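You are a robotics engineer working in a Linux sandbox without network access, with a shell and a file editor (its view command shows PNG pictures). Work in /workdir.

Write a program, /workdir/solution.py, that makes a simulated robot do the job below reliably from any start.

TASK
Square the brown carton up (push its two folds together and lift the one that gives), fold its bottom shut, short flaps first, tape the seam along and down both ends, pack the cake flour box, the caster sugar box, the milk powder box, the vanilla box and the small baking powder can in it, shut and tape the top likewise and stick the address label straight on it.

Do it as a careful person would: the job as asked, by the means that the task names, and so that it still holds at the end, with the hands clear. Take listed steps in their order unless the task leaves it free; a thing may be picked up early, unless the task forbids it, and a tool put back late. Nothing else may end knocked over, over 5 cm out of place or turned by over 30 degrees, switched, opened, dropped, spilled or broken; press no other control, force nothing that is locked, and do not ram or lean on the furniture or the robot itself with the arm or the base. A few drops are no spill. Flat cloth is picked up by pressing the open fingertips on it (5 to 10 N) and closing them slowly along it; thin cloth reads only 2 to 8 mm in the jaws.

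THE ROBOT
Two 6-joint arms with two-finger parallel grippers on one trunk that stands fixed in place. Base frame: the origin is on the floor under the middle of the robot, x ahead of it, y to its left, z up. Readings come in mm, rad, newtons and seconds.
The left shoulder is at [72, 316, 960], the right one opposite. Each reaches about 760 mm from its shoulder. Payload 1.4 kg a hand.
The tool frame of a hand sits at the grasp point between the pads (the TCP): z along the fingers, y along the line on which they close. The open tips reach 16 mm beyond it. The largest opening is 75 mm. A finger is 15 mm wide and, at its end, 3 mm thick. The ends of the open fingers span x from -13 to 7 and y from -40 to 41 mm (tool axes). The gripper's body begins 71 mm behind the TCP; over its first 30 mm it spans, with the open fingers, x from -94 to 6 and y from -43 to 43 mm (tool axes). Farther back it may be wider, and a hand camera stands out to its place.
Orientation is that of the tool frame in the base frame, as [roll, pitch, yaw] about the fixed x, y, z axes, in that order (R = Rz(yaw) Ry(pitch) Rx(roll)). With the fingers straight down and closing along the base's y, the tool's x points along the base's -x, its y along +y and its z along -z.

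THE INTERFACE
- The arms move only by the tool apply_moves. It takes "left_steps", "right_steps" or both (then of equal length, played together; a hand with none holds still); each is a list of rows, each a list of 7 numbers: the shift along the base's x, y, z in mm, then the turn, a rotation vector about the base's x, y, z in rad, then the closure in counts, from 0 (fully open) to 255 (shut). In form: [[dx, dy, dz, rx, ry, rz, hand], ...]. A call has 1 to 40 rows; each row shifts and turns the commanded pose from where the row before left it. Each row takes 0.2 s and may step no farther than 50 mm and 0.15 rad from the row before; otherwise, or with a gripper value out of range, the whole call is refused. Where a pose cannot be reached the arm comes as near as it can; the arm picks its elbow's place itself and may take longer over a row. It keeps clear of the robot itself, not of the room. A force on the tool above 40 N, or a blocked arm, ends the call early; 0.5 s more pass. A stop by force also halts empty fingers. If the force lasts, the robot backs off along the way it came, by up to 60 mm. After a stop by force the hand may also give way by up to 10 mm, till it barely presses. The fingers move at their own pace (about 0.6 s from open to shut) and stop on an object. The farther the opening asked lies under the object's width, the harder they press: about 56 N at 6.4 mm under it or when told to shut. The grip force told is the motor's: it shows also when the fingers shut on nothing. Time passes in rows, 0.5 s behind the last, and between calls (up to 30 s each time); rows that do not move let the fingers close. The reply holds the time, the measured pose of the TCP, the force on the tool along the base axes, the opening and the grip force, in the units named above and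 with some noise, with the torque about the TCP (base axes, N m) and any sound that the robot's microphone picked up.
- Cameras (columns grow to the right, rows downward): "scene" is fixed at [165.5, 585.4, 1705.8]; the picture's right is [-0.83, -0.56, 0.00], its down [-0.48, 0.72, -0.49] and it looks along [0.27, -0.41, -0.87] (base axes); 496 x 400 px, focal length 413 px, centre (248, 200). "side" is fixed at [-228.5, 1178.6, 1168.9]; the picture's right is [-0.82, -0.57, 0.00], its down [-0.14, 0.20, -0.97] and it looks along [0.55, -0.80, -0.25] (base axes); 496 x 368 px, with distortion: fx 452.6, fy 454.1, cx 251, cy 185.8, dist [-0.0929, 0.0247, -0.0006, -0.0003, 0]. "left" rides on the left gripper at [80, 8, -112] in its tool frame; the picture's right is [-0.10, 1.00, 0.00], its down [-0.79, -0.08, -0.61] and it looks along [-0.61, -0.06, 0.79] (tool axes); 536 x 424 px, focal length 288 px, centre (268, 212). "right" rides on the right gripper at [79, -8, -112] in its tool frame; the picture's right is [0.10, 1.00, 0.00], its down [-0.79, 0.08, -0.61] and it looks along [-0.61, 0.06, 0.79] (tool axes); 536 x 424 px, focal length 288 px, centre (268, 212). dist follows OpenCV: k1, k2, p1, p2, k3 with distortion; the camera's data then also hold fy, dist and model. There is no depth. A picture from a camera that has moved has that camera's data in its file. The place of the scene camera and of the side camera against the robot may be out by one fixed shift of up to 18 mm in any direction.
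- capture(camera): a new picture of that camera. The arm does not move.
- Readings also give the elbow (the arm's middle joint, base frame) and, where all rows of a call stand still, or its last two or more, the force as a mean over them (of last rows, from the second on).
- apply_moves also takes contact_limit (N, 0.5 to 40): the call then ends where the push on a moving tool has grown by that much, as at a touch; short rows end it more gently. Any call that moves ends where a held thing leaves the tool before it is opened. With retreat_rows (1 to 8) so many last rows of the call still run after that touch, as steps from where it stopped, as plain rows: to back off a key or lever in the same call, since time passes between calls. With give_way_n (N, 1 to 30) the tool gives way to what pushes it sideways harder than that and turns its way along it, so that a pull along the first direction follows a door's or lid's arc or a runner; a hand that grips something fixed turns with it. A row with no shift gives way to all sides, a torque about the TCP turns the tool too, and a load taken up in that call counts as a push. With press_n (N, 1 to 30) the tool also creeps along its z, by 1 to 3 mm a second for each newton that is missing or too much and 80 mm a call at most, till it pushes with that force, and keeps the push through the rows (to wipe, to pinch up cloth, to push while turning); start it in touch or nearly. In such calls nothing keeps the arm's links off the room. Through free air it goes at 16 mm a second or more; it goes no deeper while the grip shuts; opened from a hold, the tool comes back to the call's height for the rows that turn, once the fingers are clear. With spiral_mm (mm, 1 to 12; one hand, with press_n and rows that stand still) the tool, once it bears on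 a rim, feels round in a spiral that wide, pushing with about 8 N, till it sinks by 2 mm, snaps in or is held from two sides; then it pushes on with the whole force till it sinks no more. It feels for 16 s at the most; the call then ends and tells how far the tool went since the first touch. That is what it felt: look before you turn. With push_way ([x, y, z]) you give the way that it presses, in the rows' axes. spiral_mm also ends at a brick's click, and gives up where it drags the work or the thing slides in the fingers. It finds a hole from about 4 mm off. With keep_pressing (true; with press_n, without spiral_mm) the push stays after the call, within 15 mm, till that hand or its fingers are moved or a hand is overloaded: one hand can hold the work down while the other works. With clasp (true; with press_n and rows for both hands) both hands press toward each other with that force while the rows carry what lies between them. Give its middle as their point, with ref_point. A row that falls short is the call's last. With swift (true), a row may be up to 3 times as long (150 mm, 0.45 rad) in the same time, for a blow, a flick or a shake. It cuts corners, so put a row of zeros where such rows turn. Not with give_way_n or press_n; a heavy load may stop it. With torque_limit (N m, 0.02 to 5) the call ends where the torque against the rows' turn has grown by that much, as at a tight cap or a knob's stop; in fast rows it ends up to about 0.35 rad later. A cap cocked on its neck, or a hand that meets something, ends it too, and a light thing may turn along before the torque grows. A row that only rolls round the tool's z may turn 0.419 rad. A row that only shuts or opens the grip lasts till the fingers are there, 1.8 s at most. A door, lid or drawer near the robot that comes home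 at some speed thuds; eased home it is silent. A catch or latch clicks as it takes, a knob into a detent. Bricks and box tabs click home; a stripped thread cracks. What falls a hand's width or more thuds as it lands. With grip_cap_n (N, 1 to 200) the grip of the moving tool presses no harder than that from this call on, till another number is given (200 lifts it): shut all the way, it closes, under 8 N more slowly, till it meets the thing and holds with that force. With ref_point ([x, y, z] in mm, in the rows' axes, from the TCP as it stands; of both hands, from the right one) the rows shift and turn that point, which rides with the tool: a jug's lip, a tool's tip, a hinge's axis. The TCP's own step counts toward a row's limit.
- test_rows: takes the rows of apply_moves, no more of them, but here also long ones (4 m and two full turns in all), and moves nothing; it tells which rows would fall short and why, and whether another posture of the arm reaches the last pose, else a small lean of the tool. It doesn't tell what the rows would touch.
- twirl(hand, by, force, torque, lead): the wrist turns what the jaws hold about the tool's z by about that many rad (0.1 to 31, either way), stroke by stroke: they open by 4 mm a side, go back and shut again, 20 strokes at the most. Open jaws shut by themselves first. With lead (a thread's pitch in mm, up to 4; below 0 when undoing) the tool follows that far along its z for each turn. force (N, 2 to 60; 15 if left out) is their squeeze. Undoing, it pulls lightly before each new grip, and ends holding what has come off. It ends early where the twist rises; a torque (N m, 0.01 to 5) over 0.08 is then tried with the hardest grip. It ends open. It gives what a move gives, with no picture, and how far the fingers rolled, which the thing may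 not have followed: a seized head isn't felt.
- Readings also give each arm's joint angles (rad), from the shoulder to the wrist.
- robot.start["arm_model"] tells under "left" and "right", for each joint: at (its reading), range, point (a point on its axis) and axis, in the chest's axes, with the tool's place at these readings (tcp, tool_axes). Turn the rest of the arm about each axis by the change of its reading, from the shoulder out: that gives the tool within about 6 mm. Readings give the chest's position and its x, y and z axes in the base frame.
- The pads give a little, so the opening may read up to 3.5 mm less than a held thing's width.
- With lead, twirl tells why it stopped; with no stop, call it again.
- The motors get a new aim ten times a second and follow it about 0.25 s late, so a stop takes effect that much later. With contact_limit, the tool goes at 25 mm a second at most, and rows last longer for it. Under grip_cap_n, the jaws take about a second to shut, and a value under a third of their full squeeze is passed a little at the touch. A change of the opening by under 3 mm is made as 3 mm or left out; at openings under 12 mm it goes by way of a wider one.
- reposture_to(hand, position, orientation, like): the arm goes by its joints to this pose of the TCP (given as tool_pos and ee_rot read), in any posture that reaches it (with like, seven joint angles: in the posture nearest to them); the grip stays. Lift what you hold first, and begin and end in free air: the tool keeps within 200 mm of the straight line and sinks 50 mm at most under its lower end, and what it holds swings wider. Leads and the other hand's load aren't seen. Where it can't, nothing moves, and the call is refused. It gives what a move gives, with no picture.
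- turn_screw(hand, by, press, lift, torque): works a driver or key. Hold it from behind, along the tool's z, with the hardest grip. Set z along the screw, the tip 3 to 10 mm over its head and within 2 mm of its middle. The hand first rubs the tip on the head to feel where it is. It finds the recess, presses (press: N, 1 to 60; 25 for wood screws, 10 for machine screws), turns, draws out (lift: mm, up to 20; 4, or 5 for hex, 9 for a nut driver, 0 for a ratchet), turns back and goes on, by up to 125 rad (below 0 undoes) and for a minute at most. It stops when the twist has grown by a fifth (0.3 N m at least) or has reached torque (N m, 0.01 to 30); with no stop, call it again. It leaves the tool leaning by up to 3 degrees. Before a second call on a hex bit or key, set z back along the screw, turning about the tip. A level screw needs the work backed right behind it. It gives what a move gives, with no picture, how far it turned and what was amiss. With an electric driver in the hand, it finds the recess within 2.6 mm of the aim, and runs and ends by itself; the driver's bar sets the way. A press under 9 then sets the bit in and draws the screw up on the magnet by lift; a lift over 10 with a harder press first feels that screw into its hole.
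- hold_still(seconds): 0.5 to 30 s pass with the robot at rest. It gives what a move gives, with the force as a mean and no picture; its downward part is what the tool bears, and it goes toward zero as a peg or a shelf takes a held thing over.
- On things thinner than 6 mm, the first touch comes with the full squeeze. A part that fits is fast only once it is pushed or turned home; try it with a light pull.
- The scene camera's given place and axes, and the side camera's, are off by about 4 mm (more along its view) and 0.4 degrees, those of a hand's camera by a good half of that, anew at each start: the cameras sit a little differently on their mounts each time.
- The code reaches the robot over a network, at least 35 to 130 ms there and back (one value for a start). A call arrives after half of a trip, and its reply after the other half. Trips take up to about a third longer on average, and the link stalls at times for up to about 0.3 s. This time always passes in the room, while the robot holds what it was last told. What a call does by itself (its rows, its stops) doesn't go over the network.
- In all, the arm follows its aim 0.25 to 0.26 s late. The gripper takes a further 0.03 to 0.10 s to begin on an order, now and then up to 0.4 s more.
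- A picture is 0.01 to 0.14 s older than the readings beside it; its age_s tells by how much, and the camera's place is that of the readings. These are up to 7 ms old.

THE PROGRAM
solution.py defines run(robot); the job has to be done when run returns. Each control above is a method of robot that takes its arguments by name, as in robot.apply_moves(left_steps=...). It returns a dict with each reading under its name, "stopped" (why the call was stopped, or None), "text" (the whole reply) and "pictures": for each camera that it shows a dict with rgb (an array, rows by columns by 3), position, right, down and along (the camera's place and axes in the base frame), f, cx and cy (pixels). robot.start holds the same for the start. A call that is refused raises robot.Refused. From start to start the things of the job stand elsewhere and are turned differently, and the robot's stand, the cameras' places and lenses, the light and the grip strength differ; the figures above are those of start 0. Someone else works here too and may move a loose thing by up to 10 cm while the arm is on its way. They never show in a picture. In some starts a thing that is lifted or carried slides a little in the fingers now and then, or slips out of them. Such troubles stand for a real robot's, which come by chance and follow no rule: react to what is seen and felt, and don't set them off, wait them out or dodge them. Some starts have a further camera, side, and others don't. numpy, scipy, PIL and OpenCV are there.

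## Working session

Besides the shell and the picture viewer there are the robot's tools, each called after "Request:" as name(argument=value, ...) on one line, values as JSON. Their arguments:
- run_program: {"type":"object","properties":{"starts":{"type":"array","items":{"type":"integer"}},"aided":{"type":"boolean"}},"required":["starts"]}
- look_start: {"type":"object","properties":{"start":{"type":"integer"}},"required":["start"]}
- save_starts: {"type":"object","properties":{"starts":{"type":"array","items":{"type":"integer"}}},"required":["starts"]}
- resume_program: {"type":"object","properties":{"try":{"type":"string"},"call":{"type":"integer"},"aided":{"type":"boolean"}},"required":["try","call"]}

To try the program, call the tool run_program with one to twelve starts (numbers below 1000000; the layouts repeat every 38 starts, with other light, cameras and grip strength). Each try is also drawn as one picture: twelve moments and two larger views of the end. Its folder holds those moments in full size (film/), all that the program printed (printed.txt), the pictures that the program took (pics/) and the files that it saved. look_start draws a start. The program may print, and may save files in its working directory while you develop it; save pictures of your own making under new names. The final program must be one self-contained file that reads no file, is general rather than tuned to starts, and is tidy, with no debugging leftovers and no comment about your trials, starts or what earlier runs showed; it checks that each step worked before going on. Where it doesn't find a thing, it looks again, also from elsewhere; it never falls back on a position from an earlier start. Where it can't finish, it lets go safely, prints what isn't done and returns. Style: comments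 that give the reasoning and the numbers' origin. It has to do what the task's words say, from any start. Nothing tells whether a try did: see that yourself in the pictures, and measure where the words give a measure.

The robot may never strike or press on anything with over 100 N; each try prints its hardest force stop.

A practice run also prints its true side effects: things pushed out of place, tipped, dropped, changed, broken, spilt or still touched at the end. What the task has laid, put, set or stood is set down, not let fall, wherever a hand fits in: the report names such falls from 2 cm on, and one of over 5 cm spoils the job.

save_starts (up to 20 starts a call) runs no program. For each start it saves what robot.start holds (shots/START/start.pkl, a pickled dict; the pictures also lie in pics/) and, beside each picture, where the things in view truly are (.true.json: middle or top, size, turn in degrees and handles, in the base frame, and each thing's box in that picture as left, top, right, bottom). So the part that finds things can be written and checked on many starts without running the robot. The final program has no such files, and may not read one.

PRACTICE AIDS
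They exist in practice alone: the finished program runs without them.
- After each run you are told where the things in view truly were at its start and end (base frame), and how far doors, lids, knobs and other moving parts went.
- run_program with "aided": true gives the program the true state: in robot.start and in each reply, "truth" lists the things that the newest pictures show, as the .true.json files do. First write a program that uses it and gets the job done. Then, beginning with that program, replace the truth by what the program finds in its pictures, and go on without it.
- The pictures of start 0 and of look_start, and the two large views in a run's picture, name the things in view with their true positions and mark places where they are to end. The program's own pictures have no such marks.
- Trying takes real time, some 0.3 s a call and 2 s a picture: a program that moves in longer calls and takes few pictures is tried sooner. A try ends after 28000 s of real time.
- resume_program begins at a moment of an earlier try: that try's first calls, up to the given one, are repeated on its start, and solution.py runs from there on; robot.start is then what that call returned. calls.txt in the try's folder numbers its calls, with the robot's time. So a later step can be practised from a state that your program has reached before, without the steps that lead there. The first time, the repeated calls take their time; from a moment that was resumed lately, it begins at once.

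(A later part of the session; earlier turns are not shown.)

```bash
cd /workdir && cat src/b_room.py src/c_sight.py src/d_carton.py src/e_things.py
```

```text
# ----------------------------------------------------------------------------------------------
# Keeping clear: the things are boxes, and an arm is a cloud of points and balls.
# ----------------------------------------------------------------------------------------------
TABLE = 740.0


class Box:
    def __init__(self, p, R, size):
        self.p, self.R, self.size = np.asarray(p, float), R, np.asarray(size, float)

    def corners(self):
        return self.p + (np.array(list(product((-0.5, 0.5), repeat=3))) * self.size) @ self.R.T


def gaps(balls, boxes):
    """The least distance from balls (x, y, z, radius) to each box; below zero they are inside."""
    axes = np.array([box.R for box in boxes])
    local = balls[:, :3] @ axes - np.einsum("bi,bij->bj", np.array([box.p for box in boxes]), axes)[:, None]
    over = np.abs(local) - np.array([box.size for box in boxes])[:, None] / 2
    return (np.linalg.norm(np.maximum(over, 0), axis=2) + np.minimum(over.max(2), 0) - balls[:, 3]).min(1)


def apartness(a, b):
    return (cdist(a[:, :3], b[:, :3]) - a[:, 3:] - b[:, 3]).min()


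def carried(balls, p, R):
    return np.column_stack([p + balls[:, :3] @ R.T, balls[:, 3]])


def rod(a, b, radius, count):
    return np.column_stack([np.linspace(a, b, count), np.full(count, radius)])


# The gripper in tool axes, as stated and as measured in the scene camera's pictures: a finger is a
# wedge from its 20 x 3 mm end to its 110 x 25 mm root; behind come rail, motor and camera.
FINGER = np.vstack([rod((x0, y0, 16), (x1, y1, -58), 0, 8) for y0, y1 in ((0, 0), (3, 25))
                    for x0, x1 in zip(np.linspace(-13, 7, 5), np.linspace(-107, 7, 5))])
HAND_BODY = np.vstack([rod((x, -33, -75), (x, 33, -75), 12, 5) for x in np.linspace(-88, -6, 5)]
                      + [rod((-44, 0, -110), (-44, 0, -170), 30, 3), rod((-83, 0, -98), (-83, 0, -98), 18, 1),
                         rod((0, 0, -122), (55, 0, -122), 8, 4), rod((82, -8, -123), (82, 8, -123), 21, 2)])


def arm_balls(hand, q, width, held=None):
    """The arm from the elbow on, with what it holds (balls in tool axes)."""
    p, R, points, axes = chain(hand, q)
    finger, normal = FINGER + [0, width / 2, 0, 0], -SIDE[hand] * axes[4]
    on_tool = [finger, finger * [1, -1, 1, 1], HAND_BODY] + ([] if held is None else [held])
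    knuckle = points[3] - 40 * normal
    return np.vstack([carried(np.vstack(on_tool), p, R), rod(points[4] - 70 * normal, points[4] - 40 * normal, 32, 2),
                      rod(knuckle - 14 * axes[3], knuckle + 14 * axes[3], 35, 2), rod(points[2], points[3], 30, 8)])


class Room:
    """The things round the arms, each a list of boxes under its name."""

    def __init__(self):
        # The robot's beam is taken 8 mm larger all round, as the robot keeps its arms that far from it.
        square = np.eye(3)
        self.things = {"table": [Box((700, 0, TABLE - 50), square, (1060, 1800, 100))],
                       "robot": [Box((34, 0, 830), square, (284, 856, 82)), Box((0, 0, 1300), square, (70, 70, 900))]}

    def boxes(self, but=()):
        return [box for name, boxes in self.things.items() if name not in but for box in boxes]

    def clearance(self, balls, others=None, but=()):
        least = gaps(balls, self.boxes(but)).min()
        if others is not None:
            least = min(least, apartness(balls, others))
        return least

    def route(self, arm, goal, others):
        """Postures that take an arm to a goal, with as wide a margin as can be had."""
        for margin, leeway in ((24, 2), (12, 5), (5, 10)):
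            way = self.way_with(margin, leeway, arm, goal, others)
            if way:
                return way
        raise Trouble(f"the {arm.hand} arm finds no free way to {np.round(goal[0])}")

    def way_with(self, margin, leeway, arm, goal, others):
        """Near an end that has less than the margin, what it has less the leeway will do.

        The shortest way over a net of postures is tried, and where it fails that link is struck out.
        """
        hand, width = arm.hand, max(arm.width, 75 * (1 - arm.grip / 255))

        def free(q):
            return self.clearance(arm_balls(hand, q, width, arm.held), others)

        ends = [joints_for(hand, *pose[:2])[0] for pose in (arm.aim, goal)]
        allowed = [(pose, free(q)) for pose, q in zip((arm.aim, goal), ends)]

        def fine(q):
            here = pose_at(hand, q)
            return free(q) >= min(margin, *(have - leeway + 0.2 * np.linalg.norm(here[0] - pose[0]) for pose, have in allowed))

        def steps(a, b):
            count = int(np.abs((b - a) * JOINT_LEVER).sum() / 22) + 1
            return [a + (b - a) * (k + 1) / count for k in range(count)]

        dice, nodes, verdicts = np.random.default_rng(0), list(ends), {}
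        for spread in (0, 0.12, 0.25, 0.4, 0.5):
            if spread:
                near = [joints_for(hand, p + far * way, R)[0] for p, R in (arm.aim[:2], goal[:2]) for far in (250 * spread, 500 * spread)
                        for way in (Z, -R[:, 2], unit(Z - R[:, 2]), SIDE[hand] * Y, unit(SIDE[hand] * Y - R[:, 2]), -X, X)]
                near += [ends[0] + dice.uniform(-0.1, 1.1) * (ends[1] - ends[0]) + dice.normal(0, spread, 6) for _ in range(50)]
                nodes += [q for q in np.clip(near, *(JOINT_RANGE + [0.06, -0.06]).T)
                          if joints_for(hand, *pose_at(hand, q))[1] > 0.03 and fine(q)]
            lengths = cdist(np.array(nodes) * JOINT_LEVER, np.array(nodes) * JOINT_LEVER) + 40
            for _ in range(120):
                for (i, j), good in verdicts.items():
                    lengths[i, j] *= good
                before = dijkstra(lengths, indices=0, return_predecessors=True)[1]
                if before[1] < 0:
                    break
                way = [1]
                while way[0] != 0:
                    way.insert(0, before[way[0]])
                for i, j in zip(way, way[1:]):
                    if (i, j) not in verdicts:
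                        between_them = steps(nodes[i], nodes[j])
                        verdicts[i, j] = verdicts[j, i] = all(map(fine, between_them[1::2] + between_them[::2]))
                    if not verdicts[i, j]:
                        break
                else:
                    return [nodes[i] for i in way]
        return None
# ----------------------------------------------------------------------------------------------
# Seeing: a thing of known shape is laid over the pictures so that its edges fall on theirs.
# ----------------------------------------------------------------------------------------------
# The twelve edges of a unit cube: their ends, and the normals of the two faces that meet there.
CUBE_FACES = np.array([[a * u, b * v] for u, v in ((Y, Z), (Z, X), (X, Y)) for a, b in product((-1, 1), repeat=2)])
CUBE_ENDS = np.array([[(u + v + s * cross(u, v)) / 2 for s in (-1, 1)] for u, v in CUBE_FACES])


def box_edges(boxes):
    return (np.vstack([box.p + (CUBE_ENDS * box.size) @ box.R.T for box in boxes] + [np.zeros((0, 2, 3))]),
            np.vstack([CUBE_FACES @ box.R.T for box in boxes] + [np.zeros((0, 2, 3))]))


def ring_edges(middle, radius, facing):
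    """A level circle as edges of some 6 mm; facing is 1 for a top's rim and -1 for a foot's."""
    count = int(radius)
    angles = np.linspace(0, 2 * np.pi, count + 1)
    out = np.column_stack([np.cos(angles), np.sin(angles), 0 * angles])
    rim = middle + radius / np.cos(np.pi / count) * out
    return np.stack([rim[:-1], rim[1:]], 1), np.stack([(out[:-1] + out[1:]) / 2, np.tile(facing * Z, (count, 1))], 1)


class Thing:
    """A rigid thing. In its own axes: boxes and rings that show as edges, and boxes for its bulk.

    A coloured one has paint: its hue (degrees), its least saturation, and points that show them.
    """

    paint = None
    spread = (10, 10, 3, 0, 0, 6)    # how far a first guess of its figures (see changed) may be off

    def __init__(self, p, parts=(), rings=(), bulk=None, paint=None):
        self.p, self.R, self.parts, self.bulk, self.paint = vec(*p), np.eye(3), parts, bulk or parts, paint
        self.own_edges = [np.vstack(rows) for rows in zip(box_edges(parts), *(ring_edges(*ring) for ring in rings))]

    def but(self, **changes):
        other = copy(self)
        vars(other).update(changes)
        return other

    def at(self, p, R):
        return self.but(p=p, R=R)

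    def changed(self, by):
        """Shifted by the first three figures (mm) and turned by the next three (degrees)."""
        return self.at(self.p + by[:3], turned(np.radians(by[3:6])) @ self.R)

    def placed(self, boxes):
        return [Box(self.p + self.R @ box.p, self.R @ box.R, box.size) for box in boxes]

    def boxes(self):
        return self.placed(self.bulk)

    def solids(self):
        return self.placed(self.parts)

    def edges(self):
        return self.p + self.own_edges[0] @ self.R.T, self.own_edges[1] @ self.R.T

    def variants(self):
        return [self]

    def matched(self, views, others):
        return fitted(self, self.spread, views, others)

    def refined(self, views, corrected, others):
        return self, corrected


def crossed(starts, ends, boxes):
    """Which of the straight lines from starts to ends touch one of the boxes."""
    if not boxes:
        return np.zeros(len(starts), bool)
    axes, half = np.array([box.R for box in boxes]), np.array([box.size for box in boxes])[:, None] / 2
    start, way = (starts - np.array([box.p for box in boxes])[:, None]) @ axes, (ends - starts) @ axes + 1e-9
    low, high = (-half - start) / way, (half - start) / way
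    enter, leave = np.minimum(low, high).max(2), np.maximum(low, high).min(2)
    return ((enter < leave) & (leave > 0) & (enter < 1)).any(0)


class Spots:
    """Points along a thing's edges, step mm apart, but for edges that lie flush with another face."""

    def __init__(self, thing, step=8.0, only=None):
        ends, faces = thing.edges()
        counts = np.round(np.linalg.norm(ends[:, 1] - ends[:, 0], axis=1) / step + 0.05).astype(int)
        counts = np.maximum(counts, np.linalg.norm(ends[:, 1] - ends[:, 0], axis=1) > 5)
        if only is not None:
            counts *= np.isin(np.arange(len(counts)), only)
        edge = np.repeat(np.arange(len(counts)), counts)
        share = (np.arange(len(edge)) - (np.cumsum(counts) - counts)[edge] + 0.5) / counts[edge]
        points, self.solids = ends[edge, 0] + share[:, None] * (ends[edge, 1] - ends[edge, 0]), thing.solids()
        beyond = [points + 1.2 * faces[edge, k] - 0.6 * faces[edge, 1 - k] for k in (0, 1)]
        kept = ~(crossed(beyond[0], beyond[0], self.solids) | crossed(beyond[1], beyond[1], self.solids))
        self.edge, self.share, self.points, self.faces = edge[kept], share[kept, None], points[kept], faces[edge[kept]]
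        self.along = ends[self.edge, 1] - ends[self.edge, 0]
        self.along /= np.linalg.norm(self.along, axis=1, keepdims=True)

    def on(self, thing):
        """The same points, on the thing as changed."""
        ends = thing.edges()[0][self.edge]
        return ends[:, 0] + self.share * (ends[:, 1] - ends[:, 0])

    def unhidden(self, view, others):
        facing = np.einsum("nki,ni->nk", self.faces, view.p - self.points).max(1) > 0
        return facing & ~crossed(self.points + 0.4 * self.faces.sum(1), view.p, self.solids + others)

    def seen(self, view, others):
        """The numbers of the points that a picture shows, their pixels, and the edges' normals there."""
        pixels = view.project(self.points)
        which = np.flatnonzero(view.shows(pixels) & self.unhidden(view, others))
        along = view.project(self.points[which] + self.along[which]) - pixels[which]
        return which, pixels[which], along[:, ::-1] * [-1, 1] / (np.linalg.norm(along, axis=1, keepdims=True) + 1e-9)


def edge_strength(gradients, normals):
    """How clear an edge with these normals is (0 to 1); the table's grain makes about 0.02 a pixel."""
    x, y = normals[..., :1], normals[..., 1:]
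    across, along = gradients[..., :3] * x + gradients[..., 3:] * y, gradients[..., 3:] * x - gradients[..., :3] * y
    steep = np.maximum(np.linalg.norm(across, axis=-1) - 1.5 * np.linalg.norm(along, axis=-1), 0)
    return steep / (steep + 0.035)


def nearest_edges(view, pixels, normals, reach):
    """For each pixel, how far along its normal the likeliest edge within about reach lies, and its strength."""
    offsets = np.arange(-np.ceil(2 * reach) - 1, np.ceil(2 * reach) + 1.1, 0.5 if reach < 2 else 1)
    lines, along = pixels[:, None] + offsets[:, None] * normals[:, None], normals[:, None, ::-1] * [-1, 1]
    strength = edge_strength(sum(view.gradients_at(lines + k * along) for k in (-2, 0, 2)) / 3, normals[:, None])
    before, here, after = strength[:, :-2], strength[:, 1:-1], strength[:, 2:]
    peaks = here * (here >= before) * (here > after)
    best = np.arange(len(pixels)), (peaks * np.exp(-0.5 * (offsets[1:-1] / reach) ** 2)).argmax(1)
    between_steps = (after - before)[best] / np.maximum(2 * (2 * here - before - after)[best], 1e-6)
    return offsets[1:-1][best[1]] + np.clip(between_steps, -0.5, 0.5) * (offsets[1] - offsets[0]), peaks[best]


def support(thing, views, others, only=None, reach=1.2):
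    """The summed strength of the pictures' edges that lie on the thing's, and the number of points seen."""
    spots, total, count = Spots(thing, only=only), 0.0, 0
    for view in views:
        _, pixels, normals = spots.seen(view, others)
        if len(pixels):
            offset, strength = nearest_edges(view, pixels, normals, reach)
            total, count = total + strength @ np.exp(-0.5 * (offset / reach) ** 2), count + len(pixels)
    return total, count


def edge_equations(thing, free, views, others, reach):
    """Normal matrix and gradient of the edges' misfit, over the thing's free figures and the cameras' poses."""
    spots, count = Spots(thing), int(free.sum())
    slopes = np.stack([spots.on(thing.changed(0.1 * one)) - spots.points for one in np.eye(len(free))[free]], 2) / 0.1
    matrix, gradient = np.zeros((count + 6 * len(views),) * 2), np.zeros(count + 6 * len(views))
    for i, view in enumerate(views):
        which, pixels, normals = spots.seen(view, others)
        if len(which):
            offset, strength = nearest_edges(view, pixels, normals, reach)
            by_point, by_camera = (np.einsum("nk,nki->ni", normals, s) for s in pixel_slopes(view, spots.points[which]))
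            rows = np.hstack([np.einsum("ni,nij->nj", by_point, slopes[which]), by_camera])
            weight = strength / (1 + (offset / reach) ** 2) / reach ** 2
            mine = np.r_[:count, count + 6 * i:count + 6 * i + 6]
            matrix[np.ix_(mine, mine)] += rows.T * weight @ rows
            gradient[mine] -= rows.T @ (weight * offset)
    return matrix, gradient


def fitted(thing, spread, views, others, reaches=(4, 3, 3, 2, 2, 1.5, 1.2, 1, 1)):
    """The thing moved onto the edges, and the pictures' poses with the play that this shows.

    spread tells by how much each of the thing's figures may be off.
    """
    spread = np.asarray(spread, float)
    free, views = spread > 0, [copy(view) for view in views]
    stiffness = block_diag(np.diag(spread[free] ** -2), *(np.linalg.inv(view.doubt) for view in views))
    moved, count = np.zeros(len(stiffness)), int(free.sum())
    for reach in reaches:
        matrix, gradient = edge_equations(thing, free, views, others, reach)
        step = -np.linalg.solve(matrix + stiffness, gradient + stiffness @ moved)
        moved += step
        thing = thing.changed(np.eye(len(free))[free].T @ step[:count])
        for view, own in zip(views, step[count:].reshape(-1, 6)):
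            view.p, view.R = view.p + own[:3], turned(own[3:]) @ view.R
    return thing, views


def paint_shown(thing, view, shifts=np.zeros((1, 3))):
    """For each shift, how far the picture has the thing's colour where it would then be (0 to 1)."""
    if thing.paint is None:
        return np.zeros(len(shifts))
    hue, saturation, points = thing.paint
    return view.coloured(view.project(thing.p + points @ thing.R.T + shifts[:, None]), hue, saturation).mean(1)


def likeliest(thing, views, shifts, turns, count):
    """The best few, with their scores, of all places that a thing takes by these shifts and turns (degrees) about the upright."""
    scores = np.zeros((len(turns), len(shifts)))
    for k, turn in enumerate(turns):
        turned_thing = thing.changed(vec(0, 0, 0, 0, 0, turn))
        spots = Spots(turned_thing, 14.0)
        for view in views:
            which = spots.unhidden(view, [])
            points = spots.points[which] + shifts[:, None]
            middle = spots.points[which] + shifts.mean(0)
            along = view.project(middle + spots.along[which]) - view.project(middle)
            scores[k] += view.near_edges(view.project(points), np.arctan2(along[:, 1], along[:, 0])).sum(1)
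            scores[k] += 0.6 * len(middle) * paint_shown(turned_thing, view, shifts)
    found = []
    for _ in range(count):
        k, j = np.unravel_index(scores.argmax(), scores.shape)
        found.append((scores[k, j], thing.changed(np.r_[shifts[j], 0, 0, turns[k]])))
        scores[np.ix_(np.abs(turns - turns[k]) < 7, np.linalg.norm(shifts - shifts[j], axis=1) < 14)] = -np.inf
    return found


def grid(ahead, across, step):
    """Level shifts of up to so many mm ahead or back, and to either side."""
    return np.array(list(product(*(step * np.arange(-int(far / step), int(far / step) + 1) for far in (ahead, across)), [0.0])))


def merit(thing, views, others):
    """How well the pictures bear a thing out. Chance gives up to 0.4 or so; little in view counts as little."""
    total, seen = np.transpose([support(thing, [view], others) for view in views])
    colour = seen @ [paint_shown(thing, view)[0] for view in views]
    return (total.sum() if thing.paint is None else 0.6 * total.sum() + 0.7 * colour) / (seen.sum() + 15)


def found(thing, views, others, shifts, turns, count=3):
    """The best fit from among the likeliest places, and its merit."""
    guesses = [guess for variant in thing.variants() for guess in likeliest(variant, views, shifts, np.asarray(turns, float), count)]
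    fits = [guess.matched(views, others) for _, guess in sorted(guesses, key=lambda pair: -pair[0])[:count]]
    best, corrected = max(fits, key=lambda fit: merit(*fit, others))
    best, corrected = best.refined(views, corrected, others)
    return best, merit(best, corrected, others)
# ----------------------------------------------------------------------------------------------
# The carton: four walls round a parallelogram, and eight flaps. Sizes as measured in pictures.
# ----------------------------------------------------------------------------------------------
LONG, WIDE, HIGH, FLAP, CARD = 220.0, 150.0, 101.0, 75.0, 3.5
UP, DOWN = 1, -1
NEAR, FAR = "near", "far"
WALLS = (LEFT, RIGHT, NEAR, FAR)
OUTWARD = {LEFT: 1, RIGHT: -1, NEAR: 1, FAR: -1}
OPPOSITE = {**OTHER, NEAR: FAR, FAR: NEAR}
FLAPS = list(product((UP, DOWN), WALLS))


class Carton(Thing):
    """Middle p, and axes R: along the seam to the left, toward the robot, and up to the end being worked on.

    skew is the angle by which the end walls have risen from flat (90 degrees: square), and flaps
    holds how far each (end, wall) flap is folded in (90 degrees: shut). taped names the ends that are.
    """

    def __init__(self, p, R, skew=90.0):
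        self.p, self.R, self.skew, self.flaps, self.taped = p, R, skew, dict.fromkeys(FLAPS, 0.0), ()

    along = property(lambda self: unit(self.R[:, 0] * [1, 1, 0]))
    away = property(lambda self: cross(self.along, Z))
    stands = property(lambda self: abs(self.R[2, 2]) > 0.5)
    # Short flaps that are folded in keep the walls square; without them the carton shears at a touch.
    firm = property(lambda self: any(min(self.flaps[end, hand] for hand in SIDE) > 45 for end in (UP, DOWN)))
    top = property(lambda self: self.p + (HIGH / 2 + CARD) * Z)

    def changed(self, by):
        """As for any thing; further figures change the skew and then the flaps' angles."""
        by = np.pad(by, (0, 15 - len(by)))
        return super().changed(by).but(skew=self.skew + by[6], flaps={key: self.flaps[key] + more for key, more in zip(FLAPS, by[7:])})

    def folded(self, **angles):
        """With the named upper flaps at these angles."""
        return self.but(flaps={**self.flaps, **{(UP, wall): angle for wall, angle in angles.items()}})

    def put(self, x, y, heading):
        """Slid to this place, with the seam at this azimuth."""
        return self.at(vec(x, y, self.p[2]), rot(Z, heading - azimuth(self.along)) @ self.R)

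    def resting(self, gap=0.0):
        """Raised or lowered till its lowest corner is this far over the table."""
        return self.at(self.p + (TABLE + gap - min(box.corners()[:, 2].min() for box in self.boxes())) * Z, self.R)

    def ends_swapped(self):
        """The same carton, with its sides named as after half a turn about the upright."""
        return self.but(R=self.R * [-1, -1, 1], flaps={(end, wall): self.flaps[end, OPPOSITE[wall]] for end, wall in FLAPS})

    def faces_swapped(self):
        """The same carton, with its sides named as after half a turn about the seam."""
        return self.but(R=self.R * [1, -1, -1], skew=180 - self.skew, taped=tuple(-end for end in self.taped),
                        flaps={(end, wall): self.flaps[-end, wall if wall in SIDE else OPPOSITE[wall]] for end, wall in FLAPS})

    def wall(self, name):
        """The middle of a wall's inner face, its outward normal, its direction and its width."""
        (along, toward, up), s = self.R.T, OUTWARD[name]
        across = toward * sind(self.skew) + along * cosd(self.skew)
        if name in SIDE:
            return self.p + s * LONG / 2 * along, s * cross(across, up), across, WIDE
        return self.p + s * WIDE / 2 * across, s * toward, along, LONG

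    def flap(self, wall, angle=None, end=UP):
        """The middle of a flap's crease, the way from there to its free edge, and its outward normal."""
        angle = self.flaps[end, wall] if angle is None else angle
        (middle, out, _, _), up = self.wall(wall), end * self.R[:, 2]
        # The short flaps' creases lie one card's thickness farther in, so that the long ones shut over them.
        crease = middle + (HIGH / 2 - CARD * (wall in SIDE)) * up
        return crease, up * cosd(angle) - out * sind(angle), out * cosd(angle) + up * sind(angle)

    def boxes(self):
        """The flaps in the order of FLAPS, then the walls."""
        panels = []
        for end, wall in FLAPS:
            crease, way, normal = self.flap(wall, end=end)
            width = WIDE - 2 * CARD if wall in SIDE else LONG
            panels.append(Box(crease + FLAP / 2 * way + CARD / 2 * normal, frame(way, y=normal), (width, CARD, FLAP)))
        for middle, out, _, width in map(self.wall, WALLS):
            panels.append(Box(middle + CARD / 2 * out, frame(self.R[:, 2], y=out), (width, CARD, HIGH)))
        return panels

    solids = boxes

    def edges(self):
        return box_edges(self.boxes())

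    def variants(self):
        return [self.but(skew=self.skew + more) for more in ((0, -8, 8, -16, 16) if self.stands and not self.firm else (0,))]

    def matched(self, views, others):
        if not self.stands:
            return fitted(self, (10, 10, 2 + 4 * abs(sind(2 * self.skew)), 0, 0, 6, 0.1 * (self.skew - 2)), views, others)
        return fitted(self, (8, 8, 2, 0, 0, 4, 5), views, others, (4, 3, 2, 1.5))

    def refined(self, views, corrected, others):
        """The card's two faces give twin edges, so the fit is also begun 6 mm off. Flaps spring back by
        amounts that differ, so each loose upper one is tried at all angles, with a bonus for the expected one."""
        if not self.stands:
            return self, corrected
        starts = (self.changed(np.r_[6 * way, 0, 0, 0]) for way in (self.along, self.away, -self.along, -self.away))
        carton, corrected = max([(self, corrected), *(start.matched(views, others) for start in starts)], key=lambda fit: merit(*fit, others))
        for k, wall in enumerate(() if UP in self.taped else WALLS):
            def score(angle):
                total, seen = support(carton.folded(**{wall: angle}), corrected, others, range(12 * k, 12 * k + 12), 2.0)
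                return total - 0.33 * seen + 8 * (abs(angle - self.flaps[UP, wall]) < 12)
            carton = carton.folded(**{wall: max(np.arange(-44, 105, 4.0), key=score)})
        flaps = [(4 if end == UP else 2) * (end not in self.taped) for end, _ in FLAPS]
        return fitted(carton, (5, 5, 2, 0.7, 0.7, 3, 4, *flaps), views, others, (3, 2, 2, 1.5, 1.2, 1))
# ----------------------------------------------------------------------------------------------
# The other things, with sizes as measured in pictures. All start at the middle of where they may be.
# ----------------------------------------------------------------------------------------------
TRAY_FLOOR, BOARD_TOP = TABLE + 4, TABLE + 8
FLOUR, SUGAR, MILK, VANILLA, CAN = "cake flour box", "caster sugar box", "milk powder box", "vanilla box", "baking powder can"


def block(middle, *size):
    return Box(middle, np.eye(3), size)


def packet(hue, *size):
    """A box on the tray. Its faces bear white labels, so its colour shows near their rims."""
    rim = np.array([(x, y, 0.5) for x, y in product((-0.46, -0.2, 0.2, 0.46), (-0.43, 0.43))]) * size
    return Thing((450, 420, TRAY_FLOOR + size[2] / 2), [block(0 * Z, *size)], paint=(hue, 0.15, rim))


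GOODS = {FLOUR: packet(219, 110, 55, 40), SUGAR: packet(341, 90, 50, 35), MILK: packet(135, 70, 45, 30),
         VANILLA: packet(274, 75, 30, 28),
         # Of the can, the borders of the orange on its lid and side show best.
         CAN: Thing((450, 420, TRAY_FLOOR + 20), (), [(20 * Z, 20.5, 1), (13 * Z, 24.6, -1), (-16 * Z, 24.6, -1)],
                    [block(0 * Z, 50, 50, 40)], (28, 0.42, np.array(list(product((-10, 10), (-10, 10), (-5, 10))))))}
TRAY = Thing((430, 390, TABLE + 6), [block(0 * Z, 220, 320, 12)])
BOARD = Thing((470, -390, TABLE + 4), [block(0 * Z, 340, 280, 8)])
LEAFLET = Thing((660, 60, TABLE), [Box(rot(Y, 30) @ vec(1, 0, 148.5), rot(Y, 30), (2, 420, 297))],
                bulk=[Box(rot(Y, 30) @ vec(20, 0, 148.5), rot(Y, 30), (40, 420, 297))])
TABLE_EDGE = Thing((290, 0, TABLE), [block(0 * Z, 0.2, 900, 0.2)])
FEEDER = Thing((420, -450, BOARD_TOP + 37), [block(0 * Z, 107, 119, 73)])
LABEL = Thing((390, -450, BOARD_TOP + 75), [block(0 * Z, 114, 76, 0.4)])
# The tape gun lies on its side: x from the handle to the roller, z up. Tape runs from the roll over the roller.
ROLL, ROLLER, HANDLE = vec(35.5, 9.3, 0), vec(142, -50, 0), vec(-87.5, -17, 0)
GUN = Thing((480, -300, BOARD_TOP + 29), [block(HANDLE, 127, 21, 28)],
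            [(ROLL + 23.7 * Z, 53, 1), (ROLL + 23.7 * Z, 37.4, 1), (ROLLER + 24 * Z, 12, 1)],
            [block(HANDLE, 127, 22, 28), block(ROLL, 100, 100, 58), block(vec(115, -38, 0), 78, 48, 56)],
            (0, 0.3, np.array([ROLL + vec(x, y, 24) for x, y in product((-18, 18), repeat=2)]
                              + [HANDLE + vec(x, 0, 10) for x in (-50, -17, 17, 50)])))


def flat_carton():
    """The carton as it comes: bottom flaps toward the robot, the end walls risen by 2 degrees."""
    return Carton(vec(450, 20, TABLE + CARD + WIDE / 2 * sind(2)), np.column_stack([Y, -Z, -X]), 2.0)


def bulk_of(things, but):
    return [box for name, thing in things.items() if name != but for box in thing.boxes()]
```

```bash
cd /workdir && cat src/f_poses.py src/h_erect.py
```

```text
# ----------------------------------------------------------------------------------------------
# How the hands meet the things. The angles keep the gripper's body and camera off the flaps.
# ----------------------------------------------------------------------------------------------
TIP = vec(-3, 0, 16)       # the middle of the shut fingers' end
TIP_CORNERS = np.array(list(product((-13, 7), (-3, 3), (16.0,))))
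TOE = vec(7, 0, 16)        # the end of the fingers' straight side
SOLE = vec(-57, 0, -17)    # the middle of their sloping side, which is 110 mm long


def with_point(p, R, point=TIP):
    """The pose that puts a point of the tool at p."""
    return p - R @ point, R


def touching(p, normal, R):
    """The pose in which the shut fingers' foremost corner meets, at p, a face with this normal."""
    return with_point(p, R, TIP_CORNERS[np.argmin(TIP_CORNERS @ (normal @ R))])


def shifted(pose, by):
    return pose[0] + by, pose[1]


def backed(pose, by):
    return shifted(pose, -by * pose[1][:, 2])


def leaning(hand, along, lean, tilt):
    """Fingers down and closing along a line, their tips leant inward along it and tilted away from the robot."""
    away = cross(along, Z)
    return rot(along, -tilt) @ rot(away, -SIDE[hand] * lean) @ pointing(0, azimuth(away))


def short_flap_push(carton, hand, angle, tilt, gap=0.0):
    """The fingertip on a short flap, 56 mm from the crease; the hand rights itself as it goes into the carton."""
    crease, way, normal = carton.flap(hand, angle)
    R = leaning(hand, carton.along, np.interp(angle, (-25, 0, 90, 150, 170), (42, 36, 24, 2, -4)), np.interp(angle, (45, 120), (tilt, 10)))
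    return with_point(crease + 56 * way + (CARD + gap) * normal - 20 * carton.away, R, TIP - 3 * SIDE[hand] * Y)


def short_flap_splay(carton, hand, angle, tilt, gap=0.0):
    """The fingertip on a short flap's inner face."""
    crease, way, normal = carton.flap(hand, angle)
    R = leaning(hand, carton.along, np.interp(angle or 0, (-110, 0), (20, 2)), tilt)
    return touching(crease + 56 * way - gap * normal - 15 * (hand == RIGHT) * carton.away, -normal, R)


def flap_pinch(carton, wall, angle, lean, aside, out, bend=0.0):
    """The left jaws round a long flap, aside of its middle and so far out from its crease, leant from its left end."""
    crease, way, normal = carton.flap(wall, angle)
    inward, along = -way * cosd(bend) - normal * sind(bend), carton.R[:, 0]
    return (crease + out * way + CARD / 2 * normal + aside * along,
            frame(inward * cosd(lean) - along * sind(lean), x=along * cosd(lean) + inward * sind(lean)))


def from_the_end(hand, along, lean):
    """Fingers closing across the seam, leant in from the hand's own end of it."""
    return frame(-Z * cosd(lean) - SIDE[hand] * along * sind(lean), x=SIDE[hand] * along)


def sole_down(p, toe_way, lean):
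    """The sloping side laid level at p, the tips toward toe_way: a press 110 mm long."""
    return with_point(p, rot(toe_way, -lean) @ frame(toe_way * sind(37) - Z * cosd(37), x=toe_way), SOLE)


def astride(carton, height, lean):
    """The left fingertips to either side of the seam, 25 mm from its left end."""
    return with_point(carton.top + 85 * carton.along + height * Z, from_the_end(LEFT, carton.along, lean), TOE)


def holding(thing, hold):
    """The tool's pose when it has a thing there; hold is the thing's pose in tool axes."""
    R = thing.R @ hold[1].T
    return thing.p - R @ hold[0], R


def hold_of(thing, pose):
    return pose[1].T @ (thing.p - pose[0]), pose[1].T @ thing.R


def gun_grasp(gun):
    """The handle taken close behind the roll, where the gun droops least, with the camera toward the roller."""
    return gun.p + gun.R @ vec(-42, HANDLE[1], -6), frame(-gun.R[:, 2], x=gun.R[:, 0])


def gun_pivot_grasp(gun):
    """The handle taken the other way round, as the wrist's range allows it where the gun lies."""
    return gun.p + gun.R @ vec(-72, HANDLE[1], 0), gun.R @ pointing(10)


def gun_on(carton, along, height, rake, aside=0.0):
    """The gun with its roller's middle at this place over the seam; with a rake of 0 it points straight down."""
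    ahead = -Z * cosd(rake) - carton.along * sind(rake)
    R = np.column_stack([ahead, cross(carton.R[:, 1], ahead), carton.R[:, 1]])
    return GUN.at(carton.top + along * carton.along + height * Z + aside * carton.away - R @ ROLLER, R)


def end_clasp(hand, p, along, gap, tilt):
    """A fingertip on an end wall, on the line through p."""
    s = SIDE[hand]
    return touching(p + s * (LONG / 2 + CARD + gap) * along, s * along, rot(Z, -s * 12) @ leaning(hand, along, 38, tilt))
# ----------------------------------------------------------------------------------------------
# From the flat carton to one that stands square with its bottom up.
# ----------------------------------------------------------------------------------------------
# A fold opens only if it is pushed at its hinge, between the two layers. With the hands leant in by
# 35 degrees, the upper corner of the fingertips is there when the lower one is on the table: at the
# left fold with shut jaws, at the right one, which hovers 5 mm, with the jaws 7 mm open.
FOLD_JAWS = {LEFT: 0, RIGHT: 7}
FOLD_TIP = {hand: TOE - s * (3 + FOLD_JAWS[hand] / 2) * Y for hand, s in SIDE.items()}
CREEP = 10    # seconds in which a crease that is held gives all that it will; it then keeps 0.6 of its angle


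def fold_push(carton, hand, p, tilt):
    return with_point(p, rot(carton.away, -SIDE[hand] * 35) @ pointing(tilt, azimuth(carton.away)), FOLD_TIP[hand])


def lying(carton, skew):
    """The carton risen to this skew, with its near wall still where it lies on the table."""
    risen = carton.but(skew=skew)
    return risen.at(risen.p + carton.wall(NEAR)[0] - risen.wall(NEAR)[0], risen.R)


def fold(carton, hand, offset):
    """A point on the left or right fold, so far from its middle away from the robot."""
    return carton.wall(NEAR if hand == LEFT else FAR)[0] + SIDE[hand] * LONG / 2 * carton.along + offset * carton.away


def roof_press(carton, skew, tilt, height):
    """The left fingertip on the wall that is uppermost, 70 mm from the right fold."""
    p = fold(lying(carton, skew), RIGHT, 0) + 70 * carton.along + (CARD + height) * Z
    return with_point(p, leaning(LEFT, carton.along, 18, tilt), TOE + 3 * Y)


def opening(carton, offset, *tilts):
    """Over the folds, at them, and with the right one raised."""
    return [{hand: fold_push(carton, hand, fold(lying(carton, skew), hand, offset) + SIDE[hand] * gap * carton.along + height * Z, tilt)
             for hand, tilt in zip(SIDE, tilts)} for skew, gap, height in ((carton.skew, 6, 0), (carton.skew, 35, 48), (45, 0, 0), (100, 0, 0))]


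SQUARE = Work(opening, (-25, -10, -38), (33, 21, 44), (33, 21, 44), touches=("table",))
OVERFOLD = Work(lambda carton, tilt: [{LEFT: roof_press(carton, skew, tilt, height)} for skew, height in ((95, 40), (138, 0))], (12, 22, 32))


def open_folds(job):
    """Push the folds together, and lead the right one up along its arc."""
    carton, (offset, *tilts) = job.carton, job.choose(SQUARE)
    along, flat = carton.along, carton.skew < 8

    def pose(hand, p):
        return fold_push(carton, hand, p, tilts[hand == RIGHT])

    def tip(hand):
        return job.arm[hand].point(FOLD_TIP[hand])

    def span():
        return np.linalg.norm(tip(LEFT) - tip(RIGHT))

    def go(left, *rights, force=0.0, speed=60):
        for hand, arm in job.arm.items():
            arm.push, arm.touch = -SIDE[hand] * force * unit(left - rights[-1]), FOLD_TIP[hand]
        job.lead_both(*({LEFT: pose(LEFT, left), RIGHT: pose(RIGHT, p)} for p in rights), speed=speed, wait=1)

    left, right = fold(carton, LEFT, offset) + 5 * along, fold(carton, RIGHT, offset) - 7 * along - 1.3 * Z
    # The fingertips' corners are blunt: in touch with both folds they read 6 mm less than the folds lie apart.
    chord = np.linalg.norm(fold(carton, LEFT, 0) - fold(carton, RIGHT, 0)) - 6
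    for hand, arm in job.arm.items():
        arm.grip = jaws(FOLD_JAWS[hand])
    job.approach({LEFT: pose(LEFT, left + 60 * Z), RIGHT: pose(RIGHT, right + 60 * Z)})
    go(left + 18 * Z, right + 18 * Z)
    job.settle(*SIDE, tries=2)
    # Touching the table tells its height better than pictures do. The left hand stays on it as a stop.
    go(left - 4 * Z, right - 4 * Z * flat, speed=40)
    # The right one creeps up to its fold in short steps, for its rubber would jam on the table in a long one.
    floor, rise = tip(RIGHT)[2], 0.0
    for _ in range(9):
        here, missing = tip(RIGHT), span() - chord
        if missing < 2.5:
            break
        job.lead(RIGHT, pose(RIGHT, vec(*here[:2], floor + rise) + min(missing + 4, 9) * along), speed=30, wait=1)
        rise = min(3.0, rise + 1.5 * ((tip(RIGHT) - here) @ along < 2) - max(0, tip(RIGHT)[2] - floor - 1.5))
    left, right = tip(LEFT), vec(*tip(RIGHT)[:2], floor)
    for force, sink in ((4, 3), (9, 2)) if flat else ():
        go(left - 3 * Z, right - sink * Z, force=force)
        require(abs(span() - chord) < 8, "the fingers are not on the folds")
    left, right, closed = tip(LEFT), tip(RIGHT), span()
    hinge = right - WIDE * (Z * sind(carton.skew) - along * cosd(carton.skew))
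    skew = carton.skew
    # The creases resist with 0.45 N m. Nearly flat, that takes 20 N, for want of leverage; then less and less.
    for goal, force in ((4, 15), (9, 20), (16, 17), (24, 12), (45, 6), (70, 3), (100, 3)):
        if goal > skew:
            angles = np.linspace(skew, goal, 2 + int((goal - skew) / 12))[1:]
            go(left - 2 * Z, *(hinge + WIDE * (Z * sind(angle) - along * cosd(angle)) for angle in angles), force=force)
            skew = goal
            if flat and goal <= 24:
                require(span() > closed - 20, "a finger slipped off its fold")
                require(goal < 24 or span() < closed - 4, "the fold did not give")
    carton = lying(carton, 100)
    job.note(CARTON, carton.at(carton.p + along * ((tip(RIGHT) - fold(carton, RIGHT, 0)) @ along), carton.R))


def square_up(job):
    """Open the carton, and bend it on to its stop at 135 degrees, from where it springs back to square."""
    for _ in range(3):
        if job.carton.skew < 8 and not job.suits(OPENING_UP, job.carton):
            drag_flat(job, OPENING_UP)
    (tilt,) = job.choose(OVERFOLD)
    open_folds(job)
    carton, left, right = job.carton, job.arm[LEFT], job.arm[RIGHT]
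    left.push = 0 * Z
    job.shift(LEFT, 35 * carton.along + 48 * Z)
    job.travel({LEFT: roof_press(carton, 100, tilt, 30)}, wait=1)
    job.settle(LEFT, tries=1)
    left.touch = TOE
    job.lead(LEFT, roof_press(carton, 100, tilt, 0), (*roof_press(carton, 100, tilt, -4), -2.5 * Z), speed=50, wait=1)
    right.push = 0 * Z
    job.lead(RIGHT, shifted(right.aim, -25 * carton.along), shifted(right.aim, 40 * Z - 70 * carton.along))
    job.lead(LEFT, *(roof_press(carton, skew, tilt, -5.5) for skew in np.linspace(105, 138, 6)), speed=60, wait=1)
    job.pause(CREEP + 2)
    job.lead(LEFT, *((*roof_press(carton, skew, tilt, height), 0 * Z) for skew, height in
                     ((130, -4), (122, -3), (115, -3), (108, -2), (101, -1), (95, 0), (95, 40))), speed=70)
    require(is_square(find_lying(job, 92)), "the carton sprang back out of square")


def is_square(carton):
    return abs(carton.skew - 90) < 9


def find_lying(job, skew):
    return job.locate(CARTON, *(lying(job.carton, guess) for guess in (skew, 2, 20, 40, 60, 78, 92, 108)))


# Carrying the carton by a long flap, as (pitch, share of the way, gap to the table). An edge that dragged
# along the seam would shear the carton, so that part of the way, and the turn, come last.
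LANDING = (1, 26), (1, 3), (1, -1)
RAISING = [(0, 0, 0), (11, 0, 0), (22, 0, 0), (38, 0, 3), (55, 0.35, 14), (72, 0.75, 24), *((90, *stage) for stage in LANDING)]
HOISTING = [(0, 0, 0), (0, 0, 10), (0, 0, 26), *((0, *stage) for stage in LANDING)]
SAG = 4    # degrees by which the carton's weight bends the flap that it hangs from


def pinching(states, wall, lean, aside, bends):
    """Stages that lead the carton through (state, flap's bend) pairs, with the way onto its flap before and off it after."""
    def stage(k, off=False):
        # Off the flap, the fingertips clear its edge by 10 to 20 mm. Leant more, the hand needs less reach upward.
        (state, bent), above = states[k], off and states[k][0].stands
        return {LEFT: flap_pinch(state, wall, state.flaps[UP, wall] + bent, 52 if above else lean, aside + 25 * above,
                                 59 + 45 * off + 11 * above, bends[k]), CARTON: state}

    return [stage(0, True), *map(stage, range(len(states))), stage(-1, True)]


def carrying(carton, goal, wall, lean, aside, bend=0.0):
    """Stages that stand the carton at the goal. If it lies, it is taken by its roof's flap.

    The hand cannot lie level so near the robot: it begins steeper by bend degrees, and the flap bends that much.
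    """
    turn, way = azimuth(goal.along) - azimuth(carton.along), goal.p - carton.p
    across, plan, states = way @ carton.away * carton.away, HOISTING if carton.stands else RAISING, []
    for pitch, share, gap in plan:
        R = rot(Z, share ** 3 * turn) @ rot(carton.along, pitch) @ carton.R
        states.append((carton.at(carton.p + share * across + share ** 3 * (way - across), R).resting(gap), -SAG * (gap > 0)))
    return pinching(states, wall, lean, aside, [max(bend - pitch, 0) for pitch, _, _ in plan])


def shearing(carton, wall, lean, aside):
    """Stages that square the standing carton: bent in, the flap presses the opposite edge down while its own wall is moved."""
    square = carton.but(skew=92.0)
    square = square.at(square.p + carton.wall(OPPOSITE[wall])[0] - square.wall(OPPOSITE[wall])[0], square.R)
    return pinching([(carton, 0), (carton, 10), (square, 10), (square, 0)], wall, lean, aside, [0] * 4)


STANDING_PINCHES = list(product((NEAR, FAR), (34, 20), (-20, 20)))
LYING_PINCHES = [(FAR, lean, aside, bend) for bend in (22, 32, 40) for aside in (-20, -55, 20) for lean in (34, 22, 44)]
PICK_UP = Work(lambda carton, pinch: pinching([(lying(carton, 90), 0)], *pinch[:3], pinch[3:])[:2], LYING_PINCHES)
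OPENING_UP = [SQUARE, OVERFOLD, PICK_UP]
SHEAR = Work(lambda carton, pinch: shearing(carton, *pinch), STANDING_PINCHES)


def handle(job, work, state):
    """Pinch a long flap, take the carton through the stages of this work, and let go."""
    stages, arm, lies = work.stages(state, *job.choose(work, state)), job.arm[LEFT], not job.carton.stands
    before, first, *way, landing, last, after = (stage[LEFT] for stage in stages)
    arm.grip, arm.touch = jaws(44), 0 * Z
    job.approach({LEFT: before})
    job.lead(LEFT, first, speed=70, wait=1)
    arm.grip = SHUT
    if lies:
        job.lead(LEFT, *(shifted(first, height * Z) for height in (0, 4, 10, 16)), way.pop(0), way.pop(0), speed=80, wait=1)
    else:
        job.grip({LEFT: SHUT}, wait=5)
    require(1 < arm.width < 6, "the fingers missed the flap")
    job.note(CARTON, stages[-1][CARTON].resting())
    job.lead(LEFT, *way, speed=100, wait=2)
    job.lead(LEFT, landing, last, speed=30, wait=2)
    job.catch_up([LEFT], Z)
    job.grip({LEFT: jaws(40)}, wait=3)
    job.lead(LEFT, after, wait=1)
    job.locate(CARTON)


def carry(job, works, later):
    """Stand the carton, whether it lies or stands, where these works can be done, and if it can be the later ones too."""
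    carton = job.carton
    pinches = [pinch for pinch in (STANDING_PINCHES if carton.stands else LYING_PINCHES)
               if job.ease(carrying(carton, carton, *pinch)[:2]) > 0]
    require(pinches, "the fingers cannot get at a long flap")
    way = Work(lambda goal, pinch: carrying(carton, goal, *pinch), pinches)
    upright = Carton(carton.p, np.column_stack([carton.along, -carton.away, Z])).resting()
    handle(job, way, job.standing_place([*works, way], later, upright))


def flat_press(carton, hand, tilt, out, offset, height):
    """A fingertip on the flat carton, so far out along the seam and offset away from the robot."""
    p = carton.p * [1, 1, 0] + SIDE[hand] * out * carton.along + offset * carton.away + (TABLE + 8 + height) * Z
    return touching(p, Z, leaning(hand, carton.along, min(out / 4.4, 25), tilt))


def dragging(goal):
    return Work(lambda carton, out, offset, tilt: [{hand: flat_press(state, hand, tilt, out, offset, height) for hand in SIDE}
                                                   for state in (carton, goal) for height in (0, 40)],
                (140, 110, 88), (-15, 25), (20, 32, 44), touches=("table",))


def drag_flat(job, works):
    """Drag the flat carton by two fingertips to where these works can be done."""
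    carton = job.carton
    rim = np.array([(x, y, 0, 0.0) for x, y in product(np.linspace(-185, 185, 13), np.linspace(-125, 125, 9)) if abs(x) > 180 or abs(y) > 120])

    def gap(state):
        axes = np.column_stack([state.along, -state.away, Z])
        return job.room.clearance(carried(rim, vec(*state.p[:2], TABLE + 4), axes), but=(CARTON, "table"))

    places, heading = [], azimuth(carton.along)
    for dx, dy, turn in product(range(-75, 76, 15), range(-60, 61, 12), range(-28, 29, 7)):
        state = carton.put(carton.p[0] + dx, carton.p[1] + dy, heading + turn)
        if gap(state) > 4 and gap(carton.put(*(state.p + carton.p)[:2] / 2, heading + turn / 2)) > min(4, gap(carton)) - 2:
            places.append((state, (np.hypot(dx, dy) + 2 * abs(turn)) / 1500 + np.exp((job.table_edge + 100 - state.p[0]) / 8)))
    goal = job.best_place(works, places)
    require(goal, "there is no place on the table where the carton can be opened")
    if distance((goal.p, goal.R), (carton.p, carton.R)) < 1:
        return
    out, offset, tilt = job.choose(dragging(goal))

    def stage(state, height, force):
        # The card slides on the table at 0.3 of the load; the rubber tips hold on it at more.
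        drag = 0.3 * force * (state is goal) * (goal.p - carton.p) / (np.linalg.norm(goal.p - carton.p) + 10)
        return {hand: (*flat_press(state, hand, tilt, out, offset, height), drag - force * Z) for hand in SIDE}

    for arm in job.arm.values():
        arm.grip, arm.touch = SHUT, TIP
    job.approach({hand: flat_press(carton, hand, tilt, out, offset, 40) for hand in SIDE})
    job.lead_both(stage(carton, 0, 0), stage(carton, -3, 3), speed=40, wait=1)
    job.lead_both(stage(goal, -3, 3), speed=40, wait=2)
    job.catch_up(SIDE, X + Y)
    job.relax()
    job.lead_both({hand: shifted(arm.aim, 40 * Z) for hand, arm in job.arm.items()}, speed=80)
    job.note(CARTON, goal)
    find_lying(job, carton.skew)
```

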